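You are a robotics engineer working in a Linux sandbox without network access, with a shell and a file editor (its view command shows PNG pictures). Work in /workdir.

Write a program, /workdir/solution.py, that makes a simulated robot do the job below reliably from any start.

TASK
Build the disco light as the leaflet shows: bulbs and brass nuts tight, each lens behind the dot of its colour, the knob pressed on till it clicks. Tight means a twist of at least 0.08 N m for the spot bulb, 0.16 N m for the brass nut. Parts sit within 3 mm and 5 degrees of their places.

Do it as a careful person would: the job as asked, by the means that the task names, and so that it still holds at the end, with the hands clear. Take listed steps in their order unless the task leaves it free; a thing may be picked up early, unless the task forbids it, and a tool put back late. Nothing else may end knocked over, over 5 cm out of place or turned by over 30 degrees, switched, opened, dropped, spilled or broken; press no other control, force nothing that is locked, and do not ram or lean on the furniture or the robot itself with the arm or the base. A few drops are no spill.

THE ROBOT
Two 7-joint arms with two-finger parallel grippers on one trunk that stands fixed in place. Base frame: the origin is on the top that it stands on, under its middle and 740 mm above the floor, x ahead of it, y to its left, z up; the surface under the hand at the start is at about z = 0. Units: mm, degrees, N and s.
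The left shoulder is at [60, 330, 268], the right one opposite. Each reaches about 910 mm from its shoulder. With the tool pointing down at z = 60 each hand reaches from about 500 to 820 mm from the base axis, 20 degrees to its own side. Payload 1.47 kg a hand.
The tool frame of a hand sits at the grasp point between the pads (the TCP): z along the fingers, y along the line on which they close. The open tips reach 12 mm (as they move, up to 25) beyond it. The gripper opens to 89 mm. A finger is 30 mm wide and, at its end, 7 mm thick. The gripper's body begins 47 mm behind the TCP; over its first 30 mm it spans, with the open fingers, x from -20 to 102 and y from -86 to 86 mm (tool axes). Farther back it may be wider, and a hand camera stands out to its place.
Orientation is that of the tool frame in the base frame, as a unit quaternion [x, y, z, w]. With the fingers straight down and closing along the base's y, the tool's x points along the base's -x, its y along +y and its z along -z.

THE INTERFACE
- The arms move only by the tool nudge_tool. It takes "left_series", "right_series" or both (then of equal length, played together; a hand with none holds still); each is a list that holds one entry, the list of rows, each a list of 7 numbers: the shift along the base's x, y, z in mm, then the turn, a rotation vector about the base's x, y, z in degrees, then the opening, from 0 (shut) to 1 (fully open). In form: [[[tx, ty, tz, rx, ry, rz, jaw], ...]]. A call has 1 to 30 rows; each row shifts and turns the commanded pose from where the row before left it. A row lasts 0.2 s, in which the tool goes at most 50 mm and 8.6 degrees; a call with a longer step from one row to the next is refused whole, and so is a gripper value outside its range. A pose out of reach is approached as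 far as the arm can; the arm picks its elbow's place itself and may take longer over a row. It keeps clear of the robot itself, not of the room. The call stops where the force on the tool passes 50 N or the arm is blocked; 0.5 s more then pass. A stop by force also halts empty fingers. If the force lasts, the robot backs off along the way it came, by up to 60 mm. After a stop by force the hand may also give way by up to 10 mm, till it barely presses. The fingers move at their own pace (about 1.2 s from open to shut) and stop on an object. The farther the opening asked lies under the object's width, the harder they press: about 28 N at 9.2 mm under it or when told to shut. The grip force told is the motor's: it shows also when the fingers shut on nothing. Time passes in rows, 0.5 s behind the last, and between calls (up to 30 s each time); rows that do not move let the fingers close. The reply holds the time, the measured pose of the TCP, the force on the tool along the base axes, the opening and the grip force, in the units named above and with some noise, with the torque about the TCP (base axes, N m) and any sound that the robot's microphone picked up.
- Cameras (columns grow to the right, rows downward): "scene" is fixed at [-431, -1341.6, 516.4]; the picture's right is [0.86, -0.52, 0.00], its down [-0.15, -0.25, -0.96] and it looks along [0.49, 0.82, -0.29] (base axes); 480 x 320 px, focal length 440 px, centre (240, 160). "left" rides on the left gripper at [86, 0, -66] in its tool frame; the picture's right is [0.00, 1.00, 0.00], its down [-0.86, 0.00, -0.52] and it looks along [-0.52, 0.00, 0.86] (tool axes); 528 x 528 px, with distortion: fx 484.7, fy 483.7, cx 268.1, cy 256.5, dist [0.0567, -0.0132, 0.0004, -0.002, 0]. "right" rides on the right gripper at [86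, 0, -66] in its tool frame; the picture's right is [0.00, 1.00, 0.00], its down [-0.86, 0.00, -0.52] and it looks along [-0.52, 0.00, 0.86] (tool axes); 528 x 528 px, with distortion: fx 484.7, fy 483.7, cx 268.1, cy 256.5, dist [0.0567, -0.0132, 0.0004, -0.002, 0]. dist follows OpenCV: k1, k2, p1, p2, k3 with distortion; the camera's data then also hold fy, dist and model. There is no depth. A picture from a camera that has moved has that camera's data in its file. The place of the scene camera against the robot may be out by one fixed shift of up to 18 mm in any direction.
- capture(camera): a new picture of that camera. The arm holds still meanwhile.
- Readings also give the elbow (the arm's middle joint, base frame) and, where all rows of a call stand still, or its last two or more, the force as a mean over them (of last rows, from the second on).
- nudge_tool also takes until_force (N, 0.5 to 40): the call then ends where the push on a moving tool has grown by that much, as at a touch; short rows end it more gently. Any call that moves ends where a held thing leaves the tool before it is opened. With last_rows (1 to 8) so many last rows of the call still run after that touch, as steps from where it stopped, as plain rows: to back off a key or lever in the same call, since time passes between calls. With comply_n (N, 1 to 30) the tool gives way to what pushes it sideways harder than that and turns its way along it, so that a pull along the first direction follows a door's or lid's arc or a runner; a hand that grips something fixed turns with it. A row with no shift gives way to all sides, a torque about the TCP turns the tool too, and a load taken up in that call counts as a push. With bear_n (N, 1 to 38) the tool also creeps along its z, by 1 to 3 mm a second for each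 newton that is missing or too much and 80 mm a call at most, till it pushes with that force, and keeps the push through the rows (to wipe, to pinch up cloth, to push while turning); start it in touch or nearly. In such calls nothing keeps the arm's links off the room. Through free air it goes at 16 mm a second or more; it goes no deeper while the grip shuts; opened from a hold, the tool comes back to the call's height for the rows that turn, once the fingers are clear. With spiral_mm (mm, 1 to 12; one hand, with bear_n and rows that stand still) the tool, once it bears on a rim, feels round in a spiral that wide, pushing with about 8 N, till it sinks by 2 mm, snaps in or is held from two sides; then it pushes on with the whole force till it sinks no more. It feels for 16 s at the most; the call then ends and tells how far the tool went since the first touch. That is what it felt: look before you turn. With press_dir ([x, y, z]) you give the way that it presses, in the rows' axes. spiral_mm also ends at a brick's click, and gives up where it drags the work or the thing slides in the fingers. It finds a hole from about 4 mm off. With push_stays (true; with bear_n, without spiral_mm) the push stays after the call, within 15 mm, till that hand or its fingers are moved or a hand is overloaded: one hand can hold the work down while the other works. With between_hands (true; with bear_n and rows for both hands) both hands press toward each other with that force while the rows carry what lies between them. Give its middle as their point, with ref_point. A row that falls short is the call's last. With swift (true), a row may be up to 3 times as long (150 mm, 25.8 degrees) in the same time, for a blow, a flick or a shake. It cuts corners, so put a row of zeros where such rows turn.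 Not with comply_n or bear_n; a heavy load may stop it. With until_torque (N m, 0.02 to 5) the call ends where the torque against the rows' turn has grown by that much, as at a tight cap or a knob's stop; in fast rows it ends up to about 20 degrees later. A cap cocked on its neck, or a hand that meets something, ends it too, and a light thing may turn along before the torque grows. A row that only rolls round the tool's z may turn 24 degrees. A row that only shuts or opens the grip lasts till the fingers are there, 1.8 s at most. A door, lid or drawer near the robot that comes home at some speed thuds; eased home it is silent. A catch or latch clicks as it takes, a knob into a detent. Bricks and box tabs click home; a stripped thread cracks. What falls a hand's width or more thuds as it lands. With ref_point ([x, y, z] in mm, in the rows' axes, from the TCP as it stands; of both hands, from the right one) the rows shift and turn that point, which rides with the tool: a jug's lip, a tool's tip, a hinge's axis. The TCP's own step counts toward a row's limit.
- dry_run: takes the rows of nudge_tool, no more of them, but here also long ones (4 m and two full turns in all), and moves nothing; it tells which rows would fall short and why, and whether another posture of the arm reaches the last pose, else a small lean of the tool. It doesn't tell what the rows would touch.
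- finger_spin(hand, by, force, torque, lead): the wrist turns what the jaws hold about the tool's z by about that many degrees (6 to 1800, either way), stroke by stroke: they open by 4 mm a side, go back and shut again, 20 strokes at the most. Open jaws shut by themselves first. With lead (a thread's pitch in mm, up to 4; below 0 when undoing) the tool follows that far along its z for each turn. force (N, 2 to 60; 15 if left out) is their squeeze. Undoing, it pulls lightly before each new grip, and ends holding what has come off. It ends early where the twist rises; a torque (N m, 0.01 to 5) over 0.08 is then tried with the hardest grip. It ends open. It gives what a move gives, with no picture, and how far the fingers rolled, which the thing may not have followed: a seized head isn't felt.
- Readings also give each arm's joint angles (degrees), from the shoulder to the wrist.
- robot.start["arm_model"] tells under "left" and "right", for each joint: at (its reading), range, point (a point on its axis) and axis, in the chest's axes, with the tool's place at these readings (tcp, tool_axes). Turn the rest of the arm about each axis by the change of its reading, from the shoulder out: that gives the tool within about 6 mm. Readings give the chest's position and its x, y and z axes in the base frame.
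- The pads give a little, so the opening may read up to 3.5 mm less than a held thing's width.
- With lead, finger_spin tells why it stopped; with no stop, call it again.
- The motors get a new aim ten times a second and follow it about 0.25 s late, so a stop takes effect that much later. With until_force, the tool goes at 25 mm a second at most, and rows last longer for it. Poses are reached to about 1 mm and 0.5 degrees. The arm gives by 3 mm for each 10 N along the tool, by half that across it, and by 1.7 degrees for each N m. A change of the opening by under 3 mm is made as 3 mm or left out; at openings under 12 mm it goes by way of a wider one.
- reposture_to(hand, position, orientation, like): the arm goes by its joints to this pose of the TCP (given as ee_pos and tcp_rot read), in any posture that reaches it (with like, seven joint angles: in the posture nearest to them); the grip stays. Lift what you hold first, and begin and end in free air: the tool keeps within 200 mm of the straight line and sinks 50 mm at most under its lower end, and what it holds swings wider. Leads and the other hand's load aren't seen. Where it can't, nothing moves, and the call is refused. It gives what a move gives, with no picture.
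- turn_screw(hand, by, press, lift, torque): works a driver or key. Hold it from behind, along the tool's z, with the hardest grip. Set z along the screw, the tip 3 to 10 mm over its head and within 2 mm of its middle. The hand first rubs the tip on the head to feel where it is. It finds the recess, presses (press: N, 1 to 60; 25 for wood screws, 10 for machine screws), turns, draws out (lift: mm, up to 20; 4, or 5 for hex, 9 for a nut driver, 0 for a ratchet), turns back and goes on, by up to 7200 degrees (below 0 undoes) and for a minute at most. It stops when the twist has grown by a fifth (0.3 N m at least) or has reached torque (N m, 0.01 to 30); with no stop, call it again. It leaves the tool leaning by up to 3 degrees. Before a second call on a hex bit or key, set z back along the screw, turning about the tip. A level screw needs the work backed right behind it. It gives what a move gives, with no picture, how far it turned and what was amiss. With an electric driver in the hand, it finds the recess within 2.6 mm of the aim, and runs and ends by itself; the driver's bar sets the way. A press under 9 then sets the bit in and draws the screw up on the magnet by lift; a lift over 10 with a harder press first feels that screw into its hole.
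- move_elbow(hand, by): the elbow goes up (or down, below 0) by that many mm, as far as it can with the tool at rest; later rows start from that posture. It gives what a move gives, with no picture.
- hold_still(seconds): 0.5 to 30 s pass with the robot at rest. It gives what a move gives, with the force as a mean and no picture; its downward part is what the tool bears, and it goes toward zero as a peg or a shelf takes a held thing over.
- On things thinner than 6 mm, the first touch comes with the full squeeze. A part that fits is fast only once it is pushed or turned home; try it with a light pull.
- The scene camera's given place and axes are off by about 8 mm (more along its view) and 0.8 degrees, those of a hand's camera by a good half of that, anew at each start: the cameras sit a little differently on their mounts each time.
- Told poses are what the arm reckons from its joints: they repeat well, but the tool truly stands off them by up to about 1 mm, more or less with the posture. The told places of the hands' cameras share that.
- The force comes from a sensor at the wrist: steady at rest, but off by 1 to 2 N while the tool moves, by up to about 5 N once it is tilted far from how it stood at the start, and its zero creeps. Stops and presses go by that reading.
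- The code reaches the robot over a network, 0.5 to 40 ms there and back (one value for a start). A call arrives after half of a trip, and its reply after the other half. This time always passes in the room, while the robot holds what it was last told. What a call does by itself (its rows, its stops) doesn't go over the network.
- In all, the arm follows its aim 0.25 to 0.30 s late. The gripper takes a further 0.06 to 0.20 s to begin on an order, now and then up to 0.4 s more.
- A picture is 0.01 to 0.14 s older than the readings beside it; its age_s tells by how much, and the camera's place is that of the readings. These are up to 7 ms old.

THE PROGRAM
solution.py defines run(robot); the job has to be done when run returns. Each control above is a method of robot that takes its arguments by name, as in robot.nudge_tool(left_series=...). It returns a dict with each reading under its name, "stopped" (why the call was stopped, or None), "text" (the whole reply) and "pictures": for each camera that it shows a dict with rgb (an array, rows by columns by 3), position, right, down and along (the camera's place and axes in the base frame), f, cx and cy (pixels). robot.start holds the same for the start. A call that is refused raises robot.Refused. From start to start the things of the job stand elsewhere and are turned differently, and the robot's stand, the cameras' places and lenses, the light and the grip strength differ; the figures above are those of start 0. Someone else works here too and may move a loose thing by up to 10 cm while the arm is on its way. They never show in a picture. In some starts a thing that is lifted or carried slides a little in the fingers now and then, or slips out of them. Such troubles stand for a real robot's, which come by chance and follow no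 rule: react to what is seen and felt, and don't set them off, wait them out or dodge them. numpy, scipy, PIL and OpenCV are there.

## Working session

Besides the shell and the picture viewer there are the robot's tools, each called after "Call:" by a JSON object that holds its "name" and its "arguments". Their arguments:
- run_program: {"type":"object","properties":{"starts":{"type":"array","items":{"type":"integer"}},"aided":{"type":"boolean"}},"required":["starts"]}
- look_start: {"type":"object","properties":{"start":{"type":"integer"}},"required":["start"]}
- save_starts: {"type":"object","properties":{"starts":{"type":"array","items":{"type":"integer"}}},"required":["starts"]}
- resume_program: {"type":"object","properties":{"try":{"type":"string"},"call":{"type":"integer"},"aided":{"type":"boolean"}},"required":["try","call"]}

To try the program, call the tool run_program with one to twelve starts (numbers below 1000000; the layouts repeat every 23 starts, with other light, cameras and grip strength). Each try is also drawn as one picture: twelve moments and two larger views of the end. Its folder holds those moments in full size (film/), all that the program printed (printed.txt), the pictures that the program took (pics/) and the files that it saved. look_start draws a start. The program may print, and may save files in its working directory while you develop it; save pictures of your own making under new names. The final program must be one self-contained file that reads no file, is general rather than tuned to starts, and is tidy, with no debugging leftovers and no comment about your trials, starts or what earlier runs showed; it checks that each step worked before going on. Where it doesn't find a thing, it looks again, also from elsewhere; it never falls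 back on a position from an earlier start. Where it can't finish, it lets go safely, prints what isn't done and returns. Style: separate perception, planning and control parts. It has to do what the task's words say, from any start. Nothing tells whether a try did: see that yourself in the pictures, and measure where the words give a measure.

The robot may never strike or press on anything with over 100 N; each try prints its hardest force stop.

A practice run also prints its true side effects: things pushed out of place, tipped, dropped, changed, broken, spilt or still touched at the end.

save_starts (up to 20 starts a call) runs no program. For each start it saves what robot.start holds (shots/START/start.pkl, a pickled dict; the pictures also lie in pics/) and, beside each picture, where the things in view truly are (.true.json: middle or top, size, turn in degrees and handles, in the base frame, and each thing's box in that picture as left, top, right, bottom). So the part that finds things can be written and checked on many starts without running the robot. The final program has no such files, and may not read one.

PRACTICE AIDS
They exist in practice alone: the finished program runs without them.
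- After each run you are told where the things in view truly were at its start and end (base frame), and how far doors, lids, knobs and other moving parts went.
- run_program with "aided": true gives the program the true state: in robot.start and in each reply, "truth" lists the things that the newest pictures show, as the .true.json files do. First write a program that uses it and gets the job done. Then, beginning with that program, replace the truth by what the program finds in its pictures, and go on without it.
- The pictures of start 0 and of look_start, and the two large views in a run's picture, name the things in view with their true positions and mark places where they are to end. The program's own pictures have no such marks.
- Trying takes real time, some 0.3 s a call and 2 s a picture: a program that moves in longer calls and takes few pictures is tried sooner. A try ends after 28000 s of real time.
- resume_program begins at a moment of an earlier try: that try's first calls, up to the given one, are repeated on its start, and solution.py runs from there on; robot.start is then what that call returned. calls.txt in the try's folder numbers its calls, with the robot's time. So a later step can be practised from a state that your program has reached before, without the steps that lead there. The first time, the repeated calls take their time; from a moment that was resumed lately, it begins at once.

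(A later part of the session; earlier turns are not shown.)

```bash
cd /workdir && ls && wc -l src/*.py
```

```text
ba.pkl
ba.py
ba2.py
build.py
common.py
cs.py
dev.py
dev_drop.py
dev_drop1.py
dev_drop2.py
dev_log.py
dev_p1.py
dev_p2.py
dev_survey.py
dev_x.py
dv.py
e1.py
ed.py
lay.py
mos.py
pics
runs
shots
solution.py
src
src_ctx2
src_ctx3
src_ctx6
src_ctx7
start0
t.py
t1.py
t10.py
t11.py
t12.py
t13.py
t14.py
t15.py
t16.py
t17.py
t18.py
t19.py
t2.py
t20.py
t21.py
t22.py
t23.py
t3.py
t4.py
t5.py
t6.py
t7.py
t8.py
t9.py
v
  139 src/a_base.py
  194 src/b_things.py
  542 src/c_see.py
  423 src/d_kin.py
  163 src/e_control.py
  265 src/f_job.py
 1726 total
```

```bash
cd /workdir && cat src/a_base.py src/b_things.py
```

```text
"""Builds the disco light of the leaflet: knob, bulbs, barrels, lenses, front plate, nuts.

Units are mm, degrees, N and s, in the robot's base frame. The file has five parts:
shapes (what the things and the robot look like), perception (where the things are),
planning (how a hand gets there), control (moving the arms) and the job itself.
"""
import itertools
import re
from collections import Counter
from dataclasses import dataclass, field, replace
from functools import cached_property, lru_cache
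from operator import attrgetter, itemgetter
from typing import Callable

import cv2
import numpy as np
from scipy.optimize import least_squares
from scipy.spatial import ConvexHull
from scipy.spatial.transform import Rotation

# ======================================================================================
# Shapes
# ======================================================================================

UP = np.array([0.0, 0.0, 1.0])
TOOL_DOWN = np.diag([-1.0, 1.0, -1.0])


def turn(vector):
    """Rotation matrix of a rotation vector in degrees."""
    return cv2.Rodrigues(np.radians(np.asarray(vector, float)))[0]


def turn_vector(matrix):
    return Rotation.from_matrix(matrix).as_rotvec(degrees=True)


def yawed(angle):
    return turn([0, 0, angle])


def wrapped(angle, period=360.0):
    return (angle + period / 2) % period - period / 2


def bearing(vector):
    return float(np.degrees(np.arctan2(vector[1], vector[0])))


def flat_distance(a, b):
    return float(np.hypot(a[0] - b[0], a[1] - b[1]))


def ring(radius, height, count=48, centre=(0.0, 0.0)):
    angle = np.linspace(0, 2 * np.pi, count, endpoint=False)
    return np.column_stack([centre[0] + radius * np.cos(angle), centre[1] + radius * np.sin(angle),
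                            np.full(count, float(height))])


class Pose:
    """A place and a turn; pose(points) carries points from its own frame to the outer one."""

    def __init__(self, place, axes=None):
        self.place = np.array(place, float)
        self.axes = np.eye(3) if axes is None else np.array(axes, float)

    def __call__(self, points):
        return np.asarray(points, float) @ self.axes.T + self.place

    def __mul__(self, inner):
        return Pose(self(inner.place), self.axes @ inner.axes)

    def inverse(self):
        return Pose(-self.axes.T @ self.place, self.axes.T)

    def shifted(self, shift):
        return Pose(self.place + shift, self.axes)

    def raised(self, height):
        return self.shifted(UP * height)

    def changed(self, change):
        """Shifted by change[:3] and turned by change[3:6], both in its own axes."""
        return self * Pose(change[:3], turn(change[3:6]))

    @property
    def yaw(self):
        return bearing(self.axes[:, 0])

    @property
    def tilt(self):
        return float(np.degrees(np.arccos(np.clip(self.axes[2, 2], -1, 1))))


def spun(angle):
    return Pose((0, 0, 0), yawed(angle))


def between(start, end, share):
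    return Pose(start.place + share * (end.place - start.place),
                turn(share * turn_vector(end.axes @ start.axes.T)) @ start.axes)


def tool_axes(heading, lean=0.0):
    """Fingers down, the camera looking along heading; lean tips the fingers along heading."""
    return yawed(heading) @ turn([0, -lean, 0]) @ TOOL_DOWN


# ---- The robot ----

COLUMN, LEFT_COLUMN = np.array([60.0, -330.0, 0.0]), np.array([60.0, 330.0, 0.0])  # where the arms stand
FULL_OPENING = 89.0
CAMERA_MOUNT = Pose([86, 0, -66], turn([0, -31.08, 0]) @ yawed(90))


def tip_depth(opening):
    """How far the finger tips reach beyond the TCP; they swing on 55 mm links."""
    return float(np.sqrt(55.0 ** 2 - (opening / 2 - 9) ** 2) - 30)


def box_corners(xs, ys, zs):
    return np.array(list(itertools.product(xs, ys, zs)), float)


def finger_pieces(opening):
    """Convex pieces of both fingers, as corner points in the tool frame."""
    y, z = opening / 2, tip_depth(opening)
    pieces = [box_corners((-16, 16), (y, y + 7), (z - 42, z)),
              box_corners((-11, 11), (y + 7, y + 13), (z - 42, z - 11)),
              np.array([(x, y + out, z - back) for x in (-13, 13)
                        for out, back in ((-2, 42), (16, 42), (42, 66), (42, 80), (-2, 66))])]
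    return pieces + [piece * (1, -1, 1) for piece in pieces]


BODY_PIECES = [
    np.vstack([box_corners((-24, 24), (-52, 52), (-46,)), box_corners((-38, 38), (-48, 48), (-152,))]),
    box_corners((-58, -30), (-18, 18), (-118, -82)),
    np.array([(x, y, z) for y in (-21, 21) for x, z in ((96, -64), (108, -81), (45, -122), (34, -100))]),
    np.vstack([ring(40, -152, 12), ring(40, -280, 12)])]


# ---- The things of the job ----

@dataclass(eq=False)
class Shape:
    """Convex pieces, as corner points in the thing's own frame, and further edges that show on it."""
    pieces: list
    marks: list = field(default_factory=list)
    under: list = field(default_factory=list)  # marks that show from below


def lathe(*profile, centre=(0.0, 0.0)):
    """Convex piece turned from (radius, height) pairs."""
    return np.vstack([ring(radius, height, centre=centre) for radius, height in profile])


@dataclass(eq=False)
class Pattern:
    """How a thing looks from above: a tint that fills `inside` and is missing `around`."""
    tint: str
    height: float
    size: float
    inside: Callable
    around: Callable
    least: float = 0.3
    floor: float = 0.0
    yaws: tuple = (0,)


def rings(inner, outer, centres=(0,)):
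    return lambda x, y: np.any([(np.hypot(x - c, y) >= inner) & (np.hypot(x - c, y) <= outer)
                                for c in centres], axis=0)


def strip(length, near, far):
    return lambda x, y: (np.abs(x) <= length / 2) & (y >= near) & (y <= far)


# The case's frame: origin on the bench under its middle, x along its length, y toward the sockets.
LAMP_X, LAMP_Y, DOT_Y, POST_X, SHAFT = (-75, 0, 75), 20, -24, (-135, 135), (37.5, -42)
CASE_TOP = 50
LENS_COLOURS = ('red', 'green', 'blue')

CASE_BOX = np.vstack([box_corners((-155, 155), (-65, 65), (6, CASE_TOP - 2.2)),
                      box_corners((-152.8, 152.8), (-62.8, 62.8), (4, CASE_TOP))])
DOTS = [ring(9.1, CASE_TOP, centre=(x, DOT_Y)) for x in LAMP_X]
SOCKETS = [ring(radius, 64, centre=(x, LAMP_Y)) for x in LAMP_X for radius in (21, 8.7)]
POSTS = [lathe((5.5, CASE_TOP), (5.5, 129), (3, 147), centre=(x, LAMP_Y)) for x in POST_X]
STUDS = [lathe((2.9, 134), (2.9, 146), (2, 147), centre=(x, LAMP_Y)) for x in POST_X]
BARE_CASE = Shape([], DOTS + SOCKETS)
CASE_PATTERN = Pattern('foreign', 40, 196, strip(300, -60, 60),
                       lambda x, y: strip(350, -85, 85)(x, y) & ~strip(322, -71, 71)(x, y), 0.25,
                       yaws=tuple(range(0, 180, 3)))
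SOCKETS_PATTERN = Pattern('white', 62, 108, rings(12, 21, LAMP_X), rings(26, 32, LAMP_X), 0.3,
                          yaws=tuple(range(0, 180, 4)))
LEAFLET_PATTERN = Pattern('paper', 0, 250, strip(420, 2, 70),
                          lambda x, y: strip(480, -25, 25)(x, y) & ~strip(424, -2, 25)(x, y), 0.3,
                          yaws=tuple(range(0, 360, 3)))


ROUND_GRIPS = (*((lean, 0, 0) for lean in (0, 10, -10, 20, -20, 27, -30, 35, -40, 50, -50)),
               (25, -5, 0), (25, -10, 0), (35, -6, 0))


@dataclass(eq=False)
class Kind:
    """A sort of part. Its frame has the origin in the middle of its underside."""
    name: str
    shape: Shape
    pattern: Pattern
    width: float  # between the pads
    grip: float  # lowest that the pads may reach
    entry: float  # height of its underside where it begins to go onto the case,
    seated: float  # where it comes to rest by itself,
    home: float  # and where it ends
    slack: float = 2.0  # how far short of seated it may be let go
    torque: float = 0.0  # to which it is screwed
    pitch: float = 0.0
    grips: tuple = ROUND_GRIPS  # lean of the hand, and how far along the part's x and z it is shifted
    turns: tuple = tuple(range(0, 360, 15))  # that leave it the same

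    @property
    def size(self):
        return np.vstack(self.shape.pieces).max(axis=0)

    @property
    def standing(self):
        """What shows of it where it waits: a bulb's cap is sunk in its block."""
        return replace(self.shape, pieces=self.shape.pieces[self is BULB:])

    @property
    def middle(self):
        """Of what shows of it."""
        return UP * (np.vstack(self.standing.pieces)[:, 2].min() + self.size[2]) / 2

    @property
    def widest(self):
        """The heights at which it is widest."""
        points = np.vstack(self.shape.pieces)
        return points[points[:, 0] == self.size[0], 2]

    @property
    def patch(self):
        """How it looks from above whichever way up it lies."""
        if not self.is_round:
            return self.pattern
        inner, outer = min(self.size - self.middle), np.linalg.norm((self.size - self.middle)[1:])
        return Pattern('foreign' if self is BARREL else self.pattern.tint, 0, outer + 10,
                       rings(0, inner), rings(outer + 3, outer + 9))

    @property
    def is_round(self):
        return len(self.turns) > 2

    @property
    def depth(self):
        """How far it sinks by itself."""
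        return self.entry - self.seated


KNOB = Kind('knob', Shape([lathe((10.5, 0), (10.5, 17.5), (9.5, 19))], [ring(10, 18.3)],
                          [ring(10.4, 0), ring(4.5, 0)]),
            Pattern('yellow', 12, 24, rings(0, 9), rings(17, 22), 0.45),
            width=21, grip=6, entry=64.5, seated=53.5, home=52, slack=5)
BULB = Kind('bulb', Shape([lathe((7, 0), (7, 22)), lathe((7, 22), (19.5, 47), (19.5, 57.6), (8, 64))],
                          [ring(19.7, 57.6)]),
            Pattern('white', 64, 30, rings(0, 16), rings(23, 29), 0.4, floor=6),
            width=39, grip=45, entry=64, seated=59.5, home=50.5, torque=0.12, pitch=2.82)
BARREL = Kind('barrel', Shape([lathe((26, 0), (26, 76))], [ring(23.7, 76), ring(26.2, 76)],
                              [ring(23.7, 0), ring(26.2, 0)]),
              Pattern('bright', 76, 28, rings(23.5, 26.5), rings(17, 22), 0.15),
              width=52, grip=48, entry=114.5, seated=50, home=50)
LENS_SHAPE = Shape([lathe((22, 0), (26, 7), (26, 10)), lathe((21, 10), (21, 22), (18.8, 25.3), (8, 28.5))],
                   [ring(18.8, 25.3)], [ring(22.5, 0)])
LENSES = {colour: Kind(f'{colour} lens', LENS_SHAPE, Pattern(colour, 14, 40, rings(0, 23), rings(32, 38), 0.35),
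                       width=42, grip=12, entry=126, seated=118.5, home=118.5)
          for colour in LENS_COLOURS}
PLATE = Kind('front plate',
             Shape([box_corners((-150, 150), (-29, 29), (0, 4))], [ring(21.8, 3.5, centre=(x, 0)) for x in LAMP_X]),
             Pattern('white', 18, 166, lambda x, y: strip(296, -27, 27)(x, y) & ~rings(0, 24, LAMP_X)(x, y),
                     lambda x, y: strip(324, -40, 40)(x, y) & ~strip(308, -33, 33)(x, y) | rings(0, 18, LAMP_X)(x, y),
                     floor=14, yaws=tuple(range(0, 180, 3))),
             width=58, grip=-5, entry=147, seated=129, home=129,
             grips=tuple(itertools.product((0, 15, -15), (0, 20, -20, 37, -37, 55, -55), (0, 6))), turns=(0, 180))
PLATE_SLICES = [box_corners((x - 2.5, x + 2.5), (side * hole, side * 29), (0, 4))
                for x in np.arange(-147.5, 150, 5) for side in (1, -1)
                for hole in [np.sqrt(max(21.8 ** 2 - (np.abs(x - np.array(LAMP_X)).min() + 2.5) ** 2, 0))]]
NUT = Kind('nut', Shape([lathe((7, 0), (7, 4)), lathe((11.7, 4), (11.7, 15), (11.2, 16))],
                        [ring(11.2, 16), ring(2.8, 16)], [ring(7, 0), ring(4, 0), ring(11.5, 4)]),
           Pattern('yellow', 10, 24, rings(0, 10), rings(17, 22), 0.45),
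           width=23.5, grip=4, entry=147, seated=140, home=133, slack=3, torque=0.24, pitch=1.0)


@dataclass(eq=False)
class Part:
    kind: Kind
    pose: Pose

    @property
    def middle(self):
        return self.pose(self.kind.middle)

    @property
    def is_ready(self):
        """Whether one grip takes it from here to its seat. A bulb cannot be stood up, so it may lie."""
        return self.pose.tilt < (85 if self.kind is BULB else 30)

    def covers(self, place):
        return (np.abs(self.pose.inverse()(place) - self.kind.middle) < self.kind.size - self.kind.middle + 9).all()

    def pieces(self):
        """The convex pieces by which it hides what lies behind it."""
        return [self.pose(piece) for piece in (PLATE_SLICES if self.kind is PLATE else self.kind.shape.pieces)]


@dataclass(eq=False)
class Seat:
    """Where a part belongs, in the case's frame."""
    kind: Kind
    x: float
    y: float

    def pose(self, height):
        return Pose((self.x, self.y, height))


def seats_in_order(dot_colours):
    """The leaflet's steps; dot_colours are those of the dots at LAMP_X."""
    lamps = list(zip(LAMP_X, dot_colours))[::-1]
    return ([Seat(KNOB, *SHAFT)]
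            + [Seat(kind, x, LAMP_Y) for kind in (BULB, BARREL) for x, _ in lamps]
            + [Seat(LENSES[colour], x, LAMP_Y) for x, colour in lamps]
            + [Seat(PLATE, 0, LAMP_Y)] + [Seat(NUT, x, LAMP_Y) for x in POST_X])
```

```bash
cd /workdir && sed -n 1,290p src/c_see.py
```

```text
# ======================================================================================
# Perception
# ======================================================================================


class Camera:
    """What is learnt about one hand camera: how it sits on the hand and how it shows the bench."""

    def __init__(self):
        self.mount = CAMERA_MOUNT
        self.bench_colour = None
        self.is_calibrated = False

    def learn_colour(self, views):
        pixels = np.vstack([view.rgb[::6, ::6].reshape(-1, 3) for view in views])
        red, green, blue = pixels.T
        bluish = pixels[(blue > 1.2 * red) & (blue > green) & (blue < 2.5 * red) & (blue > 40)]
        brightness = bluish.sum(axis=1)
        self.bench_colour = np.median(bluish[brightness >= np.median(brightness)], axis=0)


GREY = np.array([1.15, 1.0, 0.85])  # a colourless thing, as a multiple of the bench's colour


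def ramp(value, low, high):
    return np.clip((value - low) / (high - low), 0, 1)


class View:
    """One picture of a hand camera, with the pose of the tool when it was taken."""

    def __init__(self, picture, tool_place, opening, camera):
        told = np.column_stack([picture['right'], picture['down'], picture['along']])
        self.tool = Pose(tool_place, Rotation.from_matrix(told).as_matrix() @ CAMERA_MOUNT.axes.T)
        self.camera, self.opening = camera, opening
        self.rgb = np.asarray(picture['rgb'], np.float32)
        self.focal = np.array([picture['f'], picture.get('fy', picture['f'])])
        self.centre = np.array([picture['cx'], picture['cy']])
        self.distortion = list(picture.get('dist', np.zeros(5)))

    @property
    def eye(self):
        return self.tool * self.camera.mount

    def project(self, points):
        seen = self.eye.inverse()(points)
        depth = np.maximum(seen[..., 2], 5.0)
        x, y = seen[..., 0] / depth, seen[..., 1] / depth
        k1, k2, p1, p2, k3 = self.distortion
        square = np.minimum(x * x + y * y, 1.0)
        gain = 1 + square * (k1 + square * (k2 + square * k3))
        bent = np.stack([x * gain + 2 * p1 * x * y + p2 * (square + 2 * x * x),
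                         y * gain + 2 * p2 * x * y + p1 * (square + 2 * y * y)], axis=-1)
        return bent * self.focal + self.centre

    def paint(self, pieces, values, blank):
        """A picture in which convex pieces (base frame) are filled with their values, one after the other."""
        image = np.full(self.rgb.shape[:2], blank, np.float32)
        for piece, value in zip(pieces, values):
            spots = np.clip(self.project(piece), -5000, 5000).astype(np.float32)
            cv2.fillConvexPoly(image, np.round(cv2.convexHull(spots) * 8).astype(np.int32), value, shift=3)
        return image

    def sight(self, hiding=()):
        """A test for points (n, m, 3): are they in the picture, and neither behind a finger nor under a piece?"""
        hiding = sorted(hiding, key=lambda piece: piece[:, 2].max())
        fingers = [self.tool(piece) for piece in finger_pieces(self.opening)]
        tops = self.paint(hiding + fingers, [piece[:, 2].max() - 4.5 for piece in hiding] + [1e4] * len(fingers), -1e4)
        tops = cv2.dilate(tops, np.ones((9, 9)), borderValue=1e4)
        return lambda points: points[..., 2] > cv2.remap(tops, self.project(points).astype(np.float32), None,
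                                                         cv2.INTER_NEAREST, borderValue=1e4)

    @cached_property
    def slopes(self):
        """Products of the colour gradients: xx, xy and yy."""
        smooth = cv2.GaussianBlur(self.rgb, (0, 0), 0.9)
        across, down = np.gradient(smooth, axis=1), np.gradient(smooth, axis=0)
        return np.dstack([(a * b).sum(axis=2) for a, b in ((across, across), (across, down), (down, down))])

    @cached_property
    def faintest_edge(self):
        """The least change of colour per pixel that stands out from the picture's grain."""
        return max(2.0, 2.8 * float(np.sqrt(np.median(self.slopes[::3, ::3, 0]))))

    def edge_strength(self, spots, normals):
        """Colour change per pixel along the normals (n, 2) at the spots (n, m, 2)."""
        xx, xy, yy = np.moveaxis(sample(self.slopes, spots), -1, 0)
        x, y = normals[:, :1], normals[:, 1:]
        return np.sqrt(np.maximum(xx * x * x + 2 * xy * x * y + yy * y * y, 0))

    @lru_cache(maxsize=40)
    def tint(self, name):
        """How much each pixel looks like that colour, judged against the colour of the bench."""
        colour = cv2.GaussianBlur(self.rgb, (0, 0), 0.7) / self.camera.bench_colour.astype(np.float32)
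        total = colour.sum(axis=2)
        red, green, blue = np.moveaxis((colour + 0.06) / (total[..., None] + 0.18), -1, 0)
        tints = {
            'red': lambda: ramp(red - green, 0.28, 0.42),
            'green': lambda: ramp(green - np.maximum(red, blue), 0.04, 0.16),
            'blue': lambda: ramp(blue - red, 0.12, 0.24),
            'yellow': lambda: ramp(green - blue, 0.10, 0.18) * ramp(red, 0.36, 0.42),
            'white': lambda: ramp(total, 2.8, 4.4) * ramp(blue, 0.17, 0.22) * ramp(red - blue, 0.02, 0.06),
            'paper': lambda: ramp(total, 0.8, 1.6) * ramp(red - blue, 0.04, 0.09),
            'bright': lambda: ramp(total, 0.0, 4.0),
            'foreign': lambda: np.maximum(ramp(np.ptp([red, green, blue], axis=0), 0.04, 0.09),
                                          1 - ramp(total, 0.6, 1.2))}
        return tints[name]().astype(np.float32)


def sample(image, spots):
    return cv2.remap(image, spots.astype(np.float32), None, cv2.INTER_LINEAR, borderValue=0)


# ---- Rough places: patterns in the view from above ----

CELL = 2.0
MIDDLE, SPAN = np.array([320.0, -230.0, 0.0]), 580.0  # of the stretch of bench that the hands reach


def top_view(views, tint, height, centre, reach, hiding=()):
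    """A tint as it lies in a level plane, averaged over the views, and where any of them sees it."""
    steps = np.arange(-round(reach / CELL), round(reach / CELL) + 1) * CELL
    x, y = np.meshgrid(centre[0] + steps, centre[1] + steps)
    plane = np.dstack([x, y, np.full_like(x, height)])
    total, count = np.zeros((2, *x.shape), np.float32)
    for view in views:
        seen = view.sight(hiding)(plane)
        total += seen * sample(view.tint(tint), view.project(plane))
        count += seen
    return plane, total / np.maximum(count, 1e-3), np.minimum(count, 1)


def search(views, pattern, centre, reach, hiding=(), most=12):
    """Poses within reach of the centre at which the pattern shows, the clearest first."""
    plane, tint, seen = top_view(views, pattern.tint, pattern.height, centre, reach + pattern.size, hiding)
    steps = np.arange(-round(pattern.size / CELL), round(pattern.size / CELL) + 1) * CELL
    offsets = np.dstack(np.meshgrid(steps, steps))

    def mean(region):
        kernel = (region / region.sum()).astype(np.float32)
        filtered = [cv2.filter2D(image, -1, kernel, borderType=cv2.BORDER_CONSTANT) for image in (tint * seen, seen)]
        return filtered[0] / np.maximum(filtered[1], 0.7)

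    best, best_yaw = np.zeros((2, *tint.shape), np.float32)
    for yaw in pattern.yaws:
        x, y = np.moveaxis(offsets @ yawed(yaw)[:2, :2], -1, 0)
        score = mean(pattern.inside(x, y)) - mean(pattern.around(x, y))
        best_yaw[score > best] = yaw
        best = np.maximum(best, score)
    peaks = (best == cv2.dilate(best, np.ones((15, 15)))) & (best > pattern.least)
    peaks &= np.linalg.norm(plane[..., :2] - centre[:2], axis=2) < reach
    order = np.argsort(-best[peaks])[:most]
    return [(float(score), Pose((*place[:2], pattern.floor), yawed(yaw)))
            for score, place, yaw in zip(best[peaks][order], plane[peaks][order], best_yaw[peaks][order])]


def patches(views, kind, centre, reach, heights, hiding):
    """Poses at any of these heights at which a patch of this kind's tint and size shows, the clearest first."""
    found = [each for height in heights
             for each in search(views, replace(kind.patch, height=height, floor=height), centre, reach, hiding)]
    return [pose for _, pose in sorted(found, key=lambda each: -each[0])]


def bare_spots(views, room):
    """Places with nothing but the bench's top for that far all round them."""
    plane, foreign, seen = top_view(views, 'foreign', 0, MIDDLE, SPAN)
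    rooms = CELL * cv2.distanceTransform(((foreign < 0.5) * seen).astype(np.uint8), cv2.DIST_L2, 3)
    step = int(0.7 * room / CELL)
    return plane[::step, ::step][rooms[::step, ::step] > room]


# ---- Exact places: a model's edges laid on the picture's ----


def outline(view, piece, pose):
    """Points (own frame) along the silhouette of a convex piece, and its normals in the picture."""
    spots = view.project(pose(piece))
    order = cv2.convexHull(spots.astype(np.float32), returnPoints=False)[:, 0]
    order = np.r_[order, order[0]]
    sides = np.diff(spots[order], axis=0)
    lengths = np.linalg.norm(sides, axis=1) + 1e-9
    ends = np.r_[0, np.cumsum(lengths)]
    along = np.linspace(0, ends[-1], int(np.clip(ends[-1] / 3, 12, 160)), endpoint=False)
    side = np.searchsorted(ends, along, side='right') - 1
    points = np.column_stack([np.interp(along, ends, column) for column in piece[order].T])
    return points, sides[side][:, ::-1] * (1, -1) / lengths[side][:, None]


class Edges:
    """The edges of a shape that one view should show, and where they are found in it."""

    def __init__(self, view, shape, pose, hiding=()):
        self.view = view
        shows = view.sight(hiding)
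        inner = cv2.erode(view.paint(map(pose, shape.pieces), itertools.repeat(1), 0), np.ones((5, 5)))
        points, normals = [], []
        eye_height = pose.inverse()(view.eye.place)[2]
        marks = ([mark for mark in shape.marks if mark[0, 2] < eye_height]
                 + [mark for mark in shape.under if mark[0, 2] > eye_height])
        for index, piece in enumerate(shape.pieces + marks):
            rim, across = outline(view, piece, pose)
            shown = shows(pose(rim)[None])[0]
            if index < len(shape.pieces):
                shown &= sample(inner, view.project(pose(rim))[None])[0] < 0.5
            points.append(rim[shown])
            normals.append(across[shown])
        self.points, self.normals = np.vstack(points), np.vstack(normals)
        self.spots = view.project(pose(self.points))
        self.found = self.spots
        self.weight = np.zeros(len(self.points))

    def best_shift(self, reach):
        """The shift in the picture that lays most of the outline on edges."""
        steps = np.arange(-reach, reach + 1.0)
        shifts = np.dstack(np.meshgrid(steps, steps)).reshape(-1, 2)
        strength = self.view.edge_strength(self.spots[:, None] + shifts, self.normals)
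        return shifts[np.argmax((strength / (strength + 4 * self.view.faintest_edge)).sum(axis=0))]

    def match(self, window, reach=0):
        """Find the nearest clear edge across each point, within window pixels."""
        spots = self.spots + (self.best_shift(reach) if reach else 0)
        steps = np.arange(-np.ceil(window) - 1, np.ceil(window) + 2)
        strength = self.view.edge_strength(spots[:, None] + steps[:, None] * self.normals[:, None], self.normals)
        before, here, after = strength[:, :-2], strength[:, 1:-1], strength[:, 2:]
        crest = (here >= before) & (here > after) & (here > self.view.faintest_edge)
        pick = np.argmax(crest * np.sqrt(here) / (1 + (steps[1:-1] / window) ** 2), axis=1)
        before, here, after, crest = (a[np.arange(len(pick)), pick] for a in (before, here, after, crest))
        offset = steps[1:-1][pick] + 0.5 * (after - before) / np.maximum(2 * here - before - after, 1e-6)
        self.found = spots + (crest * offset)[:, None] * self.normals
        self.weight = crest * here / (here + 2 * self.view.faintest_edge)
        return self

    def misses(self, pose):
        return ((self.view.project(pose(self.points)) - self.found) * self.normals).sum(axis=1)

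    def hits(self, pose):
        pixels_per_mm = self.view.focal[0] / np.linalg.norm(pose(self.points) - self.view.eye.place, axis=1)
        return int(((np.abs(self.misses(pose)) < np.maximum(1.2, 0.5 * pixels_per_mm)) & (self.weight > 0)).sum())


def shown_edges(views, shape, pose, hiding=()):
    edges = [Edges(view, shape, pose, hiding) for view in views]
    return [each for each in edges if len(each.points) >= 10]


def solve(misses, count):
    return least_squares(misses, np.zeros(count), loss='cauchy', f_scale=0.5, xtol=1e-4, ftol=1e-4).x


SURE, LIKELY = 0.55, 0.45  # share of its edges that a thing has to show: to be found, and to be where it was
WAYS = np.eye(6)  # in which a pose may be off: shifts along its own axes, then turns round them
ON_BENCH, UPWARD, TURNING = WAYS[:2], WAYS[2:3], WAYS[5:]


def sideways(view, pose, point=(0, 0, 0)):
    """The two ways in which one picture tells well where a point (own frame) is: across the line of sight."""
    line = pose.inverse()(view.eye.place) - point
    return np.linalg.svd(line[None])[2][1:] @ WAYS[:3]


def fit(views, shape, pose, ways, hiding=(), reach=5, settle=True):
    """The pose near this one that suits the pictures best, and the share of its edges that show."""
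    spread = np.vstack(ways)
    support = 0.0
    for window, shift in ((4.0, reach), (2.5, 0), (2.0, 0)) if settle else ((4.0, reach), (2.0, reach)):
        edges = [each.match(window, shift) for each in shown_edges(views, shape, pose, hiding)]
        if not edges:
            return pose, 0.0

        def misses(change):
            moved = pose.changed(change @ spread)
            return np.concatenate([each.misses(moved) * each.weight for each in edges] + [0.05 * change])

        pose = pose.changed(solve(misses, len(spread)) @ spread)
        hits = sum(each.hits(pose) if settle else np.count_nonzero(each.weight) for each in edges)
        support = hits / sum(len(each.points) for each in edges)
    return pose, support


def attitude(tilt, heading):
    return yawed(heading) @ turn((0, tilt, 0))


def fit_any_way_up(views, kind, roughs, hiding):
    """Like fit, for a part that may have fallen and whose middle is about at one of the rough poses."""
    ways = WAYS[:5] if kind.is_round else WAYS
    rows = ((0, 1), (35, 6), (72, 12), (90, 18), (110, 12), (145, 6), (180, 1))
    any_way = [attitude(tilt, 360 * step / steps) for tilt, steps in rows for step in range(steps)]
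```

```bash
cd /workdir && sed -n 290,560p src/c_see.py
```

```text
    def evidence(found):
        return (found[1] - 0.5) * sum(len(each.points) for each in shown_edges(views, kind.shape, found[0], hiding))

    poses = [Pose(rough.place - axes @ kind.middle, axes) for rough in roughs
             for axes in (any_way if kind.is_round else [rough.axes @ turn((tilt, 0, 0)) for tilt in (0, 15, -15)])]
    for reach, kept in ((8, 8), (5, 3), (0, 1)):
        fits = sorted((fit(views, kind.shape, pose, [ways], hiding, reach) for pose in poses), key=evidence)
        poses = [pose for pose, _ in fits[-kept:]]
    return fits[-1]


def settled(kind, pose):
    """The pose of a round part with its y level; within a few degrees of upright, it is taken to be so."""
    axis = pose.axes[:, 2] * (np.sign(pose.axes[2, 2]) if kind is BARREL else 1)
    tilt = np.degrees(np.arccos(np.clip(axis[2], -1, 1)))
    axes = attitude(tilt, bearing(axis)) if tilt > 4 else yawed(bearing(COLUMN - pose.place))
    return Pose(pose(kind.middle) - axes @ kind.middle, axes)


def calibrate(camera, views, pose):
    """Learn how the camera sits on the hand from views of the bare case; gives the case's pose."""
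    spread = np.vstack([ON_BENCH, TURNING])
    for window, shift in ((5.0, 20), (4.0, 6), (2.5, 0), (2.0, 0)):
        edges = [each.match(window, shift) for each in shown_edges(views, BARE_CASE, pose)]
        mount, start = camera.mount, pose

        def adjust(change):
            camera.mount = mount.changed(change[:6])
            return start.changed(change[6:] @ spread)

        def misses(change):
            moved = adjust(change)
            return np.concatenate([each.misses(moved) * each.weight for each in edges] + [0.05 * change])

        pose = adjust(solve(misses, 9))
    camera.is_calibrated = sum(each.hits(pose) for each in edges) > SURE * sum(len(each.points) for each in edges)
    if not camera.is_calibrated:
        camera.mount = CAMERA_MOUNT
    return pose


def colour_at(views, points):
    """Mean colour at the points over the views that show them all, as a multiple of the bench's."""
    colours = []
    for view in views:
        if view.sight()(points[None]).all():
            colours.append(sample(view.rgb, view.project(points)[None])[0].mean(axis=0) / view.camera.bench_colour)
    return np.mean(colours, axis=0) if colours else np.ones(3)


def has_colour(views, part, hiding):
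    """False for a lens that does not show its colour: by its edges alone, an empty barrel passes for one."""
    if part.kind not in LENSES.values():
        return True
    points = part.pose(np.vstack([ring(8, 28.5), ring(15, 26.5)]))[None]
    tints = [sample(view.tint(part.kind.pattern.tint), view.project(points))[view.sight(hiding)(points)]
             for view in views]
    return np.concatenate(tints).sum() > 0.15 * sum(map(len, tints))


# ---- What stands where ----

FLOORS = (0, 26, CASE_TOP, 130)  # on which a fallen part may lie: the bench, the bulbs' block, the case, the plate


class Bench:
    """What is known of the things on the bench, and how pictures add to it."""

    def __init__(self):
        self.case = None
        self.leaflet = None
        self.loose = []
        self.fitted = {}  # the pose of the part on each seat, in the case's frame
        self.bulb_holes = []
        self.top = []  # spots all over the bench's top
        self.bare = []  # those on which a part may be set down
        self.inspected = []  # places at which a close look has shown no part

    def parts(self, but=None):
        """The loose and the fitted parts, but for one loose part or the part on one seat."""
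        return ([part for part in self.loose if part is not but]
                + [Part(seat.kind, self.case * pose) for seat, pose in self.fitted.items() if seat is not but])

    def stock(self, kind):
        return [part for part in self.loose if part.kind is kind]

    def hiding(self, but=None):
        """Pieces of the things that may hide a part."""
        return ([self.case(piece) for piece in (CASE_BOX, *POSTS)]
                + [piece for part in self.parts(but) for piece in part.pieces()])

    def fit_case(self, views, pose, ways, held=(), **options):
        """Lay the marks of the case and of what is fitted to it on the pictures."""
        marks = [place(mark) for seat, place in self.fitted.items()
                 for mark in seat.kind.shape.pieces + seat.kind.shape.marks]
        hiding = [piece for seat, place in self.fitted.items() for piece in Part(seat.kind, pose * place).pieces()]
        return fit(views, Shape([CASE_BOX], DOTS + SOCKETS + STUDS + marks), pose, ways, hiding + list(held), **options)

    def find_case(self, views):
        """Look for the bare case by its sockets, and later by its outline near where it stood."""
        if self.fitted:
            peaks = search(views, CASE_PATTERN, self.case.place, 160, most=2)
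            roughs = [self.case] + [found * spun(side) for _, found in peaks for side in (0, 180)]
        else:
            peaks = search(views, SOCKETS_PATTERN, MIDDLE, SPAN, most=2)
            roughs = [found * spun(side) * Pose((0, -LAMP_Y, 0)) for _, found in peaks for side in (0, 180)]
        fits = [self.fit_case(views, rough, (ON_BENCH, TURNING), reach=16, settle=False) for rough in roughs]
        pose, support = max(fits, key=lambda each: each[1], default=(None, 0))
        if support > SURE and views[0].camera.is_calibrated:
            pose, support = self.fit_case(views, pose, (ON_BENCH, TURNING))
        if support > SURE:
            self.case = pose
        return support > SURE

    def track_case(self, view, seat, held):
        """Lay the case on a picture of one of its seats again; False if it is not where it was."""
        spot = seat.pose(seat.kind.seated).place
        ways = [sideways(view, self.case, spot)]
        if seat.kind in (KNOB, BULB):  # later, too little of the case itself shows to tell how it is turned
            ways.append(TURNING)
        hiding = Part(held.kind, view.tool * held.pose).pieces()
        pose, support = self.fit_case([view], self.case, ways, hiding, reach=8)
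        is_there = support > LIKELY and np.linalg.norm(pose(spot) - self.case(spot)) < 4
        if is_there:
            self.case = pose
        return is_there

    def shows_on(self, view, seat):
        """Whether one picture shows the part on this seat where it is believed to be."""
        kind, pose = seat.kind, self.case * self.fitted[seat]
        ways = [sideways(view, pose, kind.size[2] * UP)]
        fitted, support = fit([view], kind.standing, pose, ways, self.hiding(but=seat), reach=8)
        return (support > SURE and np.linalg.norm(fitted.place - pose.place) < 2.5
                and has_colour([view], Part(kind, fitted), self.hiding(but=seat)))

    def check_seat(self, views, seat):
        """Tell by pictures from several sides whether its part has gone onto this seat."""
        kind = seat.kind
        if kind in LENSES.values() and seat not in self.fitted:  # one that has fallen near its barrel looks too alike
            return
        fits = [fit(views, kind.standing, self.case * seat.pose(height), [ON_BENCH, UPWARD], self.hiding(but=seat))
                for height in (kind.home, kind.seated)]
        pose, support = max(fits, key=lambda each: each[1])
        x, y, height = self.case.inverse()(pose.place)
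        self.fitted.pop(seat, None)
        if (support > SURE and flat_distance((x, y), (seat.x, seat.y)) < 3 and height < kind.seated + kind.slack
                and has_colour(views, Part(kind, pose), self.hiding())):
            self.fitted[seat] = seat.pose(np.clip(height, kind.home, kind.seated))

    def dot_colours(self, views):
        colours = [colour_at(views, self.case(ring(4, CASE_TOP, 8, (x, DOT_Y)))) / GREY for x in LAMP_X]
        order = max(itertools.permutations(range(3)),
                    key=lambda order: sum(colour[i] for colour, i in zip(colours, order)))
        return [LENS_COLOURS[i] for i in order]

    def find_leaflet(self, views):
        self.leaflet = next((pose for _, pose in search(views, LEAFLET_PATTERN, self.case((0, 200, 0)), 300)
                             if pose.inverse()(self.case.place)[1] < -60), self.leaflet)

    def is_on_case(self, place):
        return (np.abs(self.case.inverse()(place)[:2]) < (155, 65)).all()

    def is_taken(self, place):
        """True at a known part and within the leaflet, whose drawings look like parts."""
        x, y, _ = self.leaflet.inverse()(place)
        return abs(x) < 210 and y > 0 or any(part.covers(place) for part in self.parts())

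    def floor_at(self, place):
        """The highest of the FLOORS that there is at this place."""
        if self.is_on_case(place):
            return FLOORS[2 + any(seat.kind is BARREL for seat in self.fitted)]
        return FLOORS[any(flat_distance(place, hole) < 35 for hole in self.bulb_holes)]

    def sightings(self, views, kind):
        """Poses at which the views show an upright part of this kind that is not yet known, the surest first."""
        found = []
        for score, rough in search(views, kind.pattern, MIDDLE, SPAN):
            if self.is_on_case(rough.place) or self.is_taken(rough(kind.middle)):
                continue
            if kind.is_round:  # any turn suits it, so let it face the arm
                rough = Pose(rough.place, yawed(bearing(COLUMN - rough.place)))
            pose, support = fit(views, kind.standing, rough, [ON_BENCH] + [TURNING] * (not kind.is_round),
                                self.hiding())
            if kind in (KNOB, NUT):
                middle, top = (colour_at(views, pose(ring(radius, kind.size[2], 8))).sum() for radius in (1, 7))
                support *= (middle < 0.8 * top) == (kind is NUT)
            if support > SURE:
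                found.append((score * support, pose))
        return [pose for _, pose in sorted(found, key=lambda each: -each[0])]

    def take_stock(self, views, kinds):
        """Look for one upright loose part for each of the kinds."""
        for kind in dict.fromkeys(kinds):
            self.loose += [Part(kind, pose) for pose in self.sightings(views, kind)[:kinds.count(kind)]]
        self.bulb_holes = [part.pose.place for part in self.loose if part.kind is BULB]

    def check_stock(self, views):
        """Forget the loose parts that are no longer where they were."""
        for part in list(self.loose):
            pose, support = fit(views, part.kind.standing, part.pose, [WAYS[:3]], self.hiding(but=part))
            if support < SURE or np.linalg.norm(pose.place - part.pose.place) > 3:
                self.loose.remove(part)

    def suspects(self, views, kind):
        """Rough poses of the middles of what may be a missing part of this kind, the likeliest first."""
        lowest = min(kind.size - kind.middle)
        sockets = [self.case((x, LAMP_Y, 64)) for x in LAMP_X]
        found = [pose * Pose(kind.middle) for pose in self.sightings(views, kind)]
        for pose in sorted(patches(views, kind, MIDDLE, SPAN, np.add(FLOORS, lowest), self.hiding()),
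                           key=lambda pose: sum(flat_distance(pose.place, each) < 20 for each in self.inspected)):
            if (not self.is_taken(pose.place) and pose.place[2] <= self.floor_at(pose.place) + lowest
                    and all(flat_distance(pose.place, each.place) > 30 for each in found)
                    and all(np.linalg.norm(pose.place - socket) > 25 for socket in sockets)):
                found.append(pose)
        return found

    def identify(self, views, kind, rough):
        """Take a part into stock if the views show one near the rough pose of its middle, whichever way up."""
        views, hiding = [view for view in views if view.sight()(rough.place[None, None]).all()], self.hiding()
        heights = np.arange(max(rough.place[2] - 24, 2), rough.place[2] + 25, 6)
        near = [pose for pose in patches(views, kind, rough.place, 45, heights, hiding) if not self.is_taken(pose.place)]
        pose, support = fit_any_way_up(views, kind, [rough, *near[:1]], hiding)
        if support > SURE and not self.is_taken(pose(kind.middle)):
            self.loose.append(Part(kind, settled(kind, pose) if kind.is_round else pose))
        else:
            self.inspected.append(rough.place)

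    def track_part(self, view, part):
        """Lay a loose part on a picture again; False if it is not where it was."""
        kind = part.kind
        ways = [sideways(view, part.pose, kind.size[2] * UP)] + [TURNING] * (not kind.is_round)
        pose, support = fit([view], kind.standing, part.pose, ways, self.hiding(but=part), reach=8)
        if support > SURE:
            part.pose = pose
        return support > SURE


def first_hold(view, held):
    """The pose in the tool of a part that has just been gripped."""
    pose = view.tool * held.pose
    fitted, support = fit([view], held.kind.standing, pose, [sideways(view, pose, held.kind.size[2] * UP)], reach=8)
    return view.tool.inverse() * fitted if support > SURE else held.pose


def present_hold(view, held):
    """The pose in the tool of a part that may have slid or swung between the pads; None if it cannot be told."""
    pose = view.tool * held.pose
    (slid, sliding), (swung, swinging) = (fit([view], held.kind.shape, pose, ways, reach=30)
                                          for ways in ([UPWARD], [WAYS[::2]]))
    if max(sliding, swinging) < SURE:
        return None
    return view.tool.inverse() * (swung if swinging > sliding + 0.25 or sliding < SURE else slid)
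```

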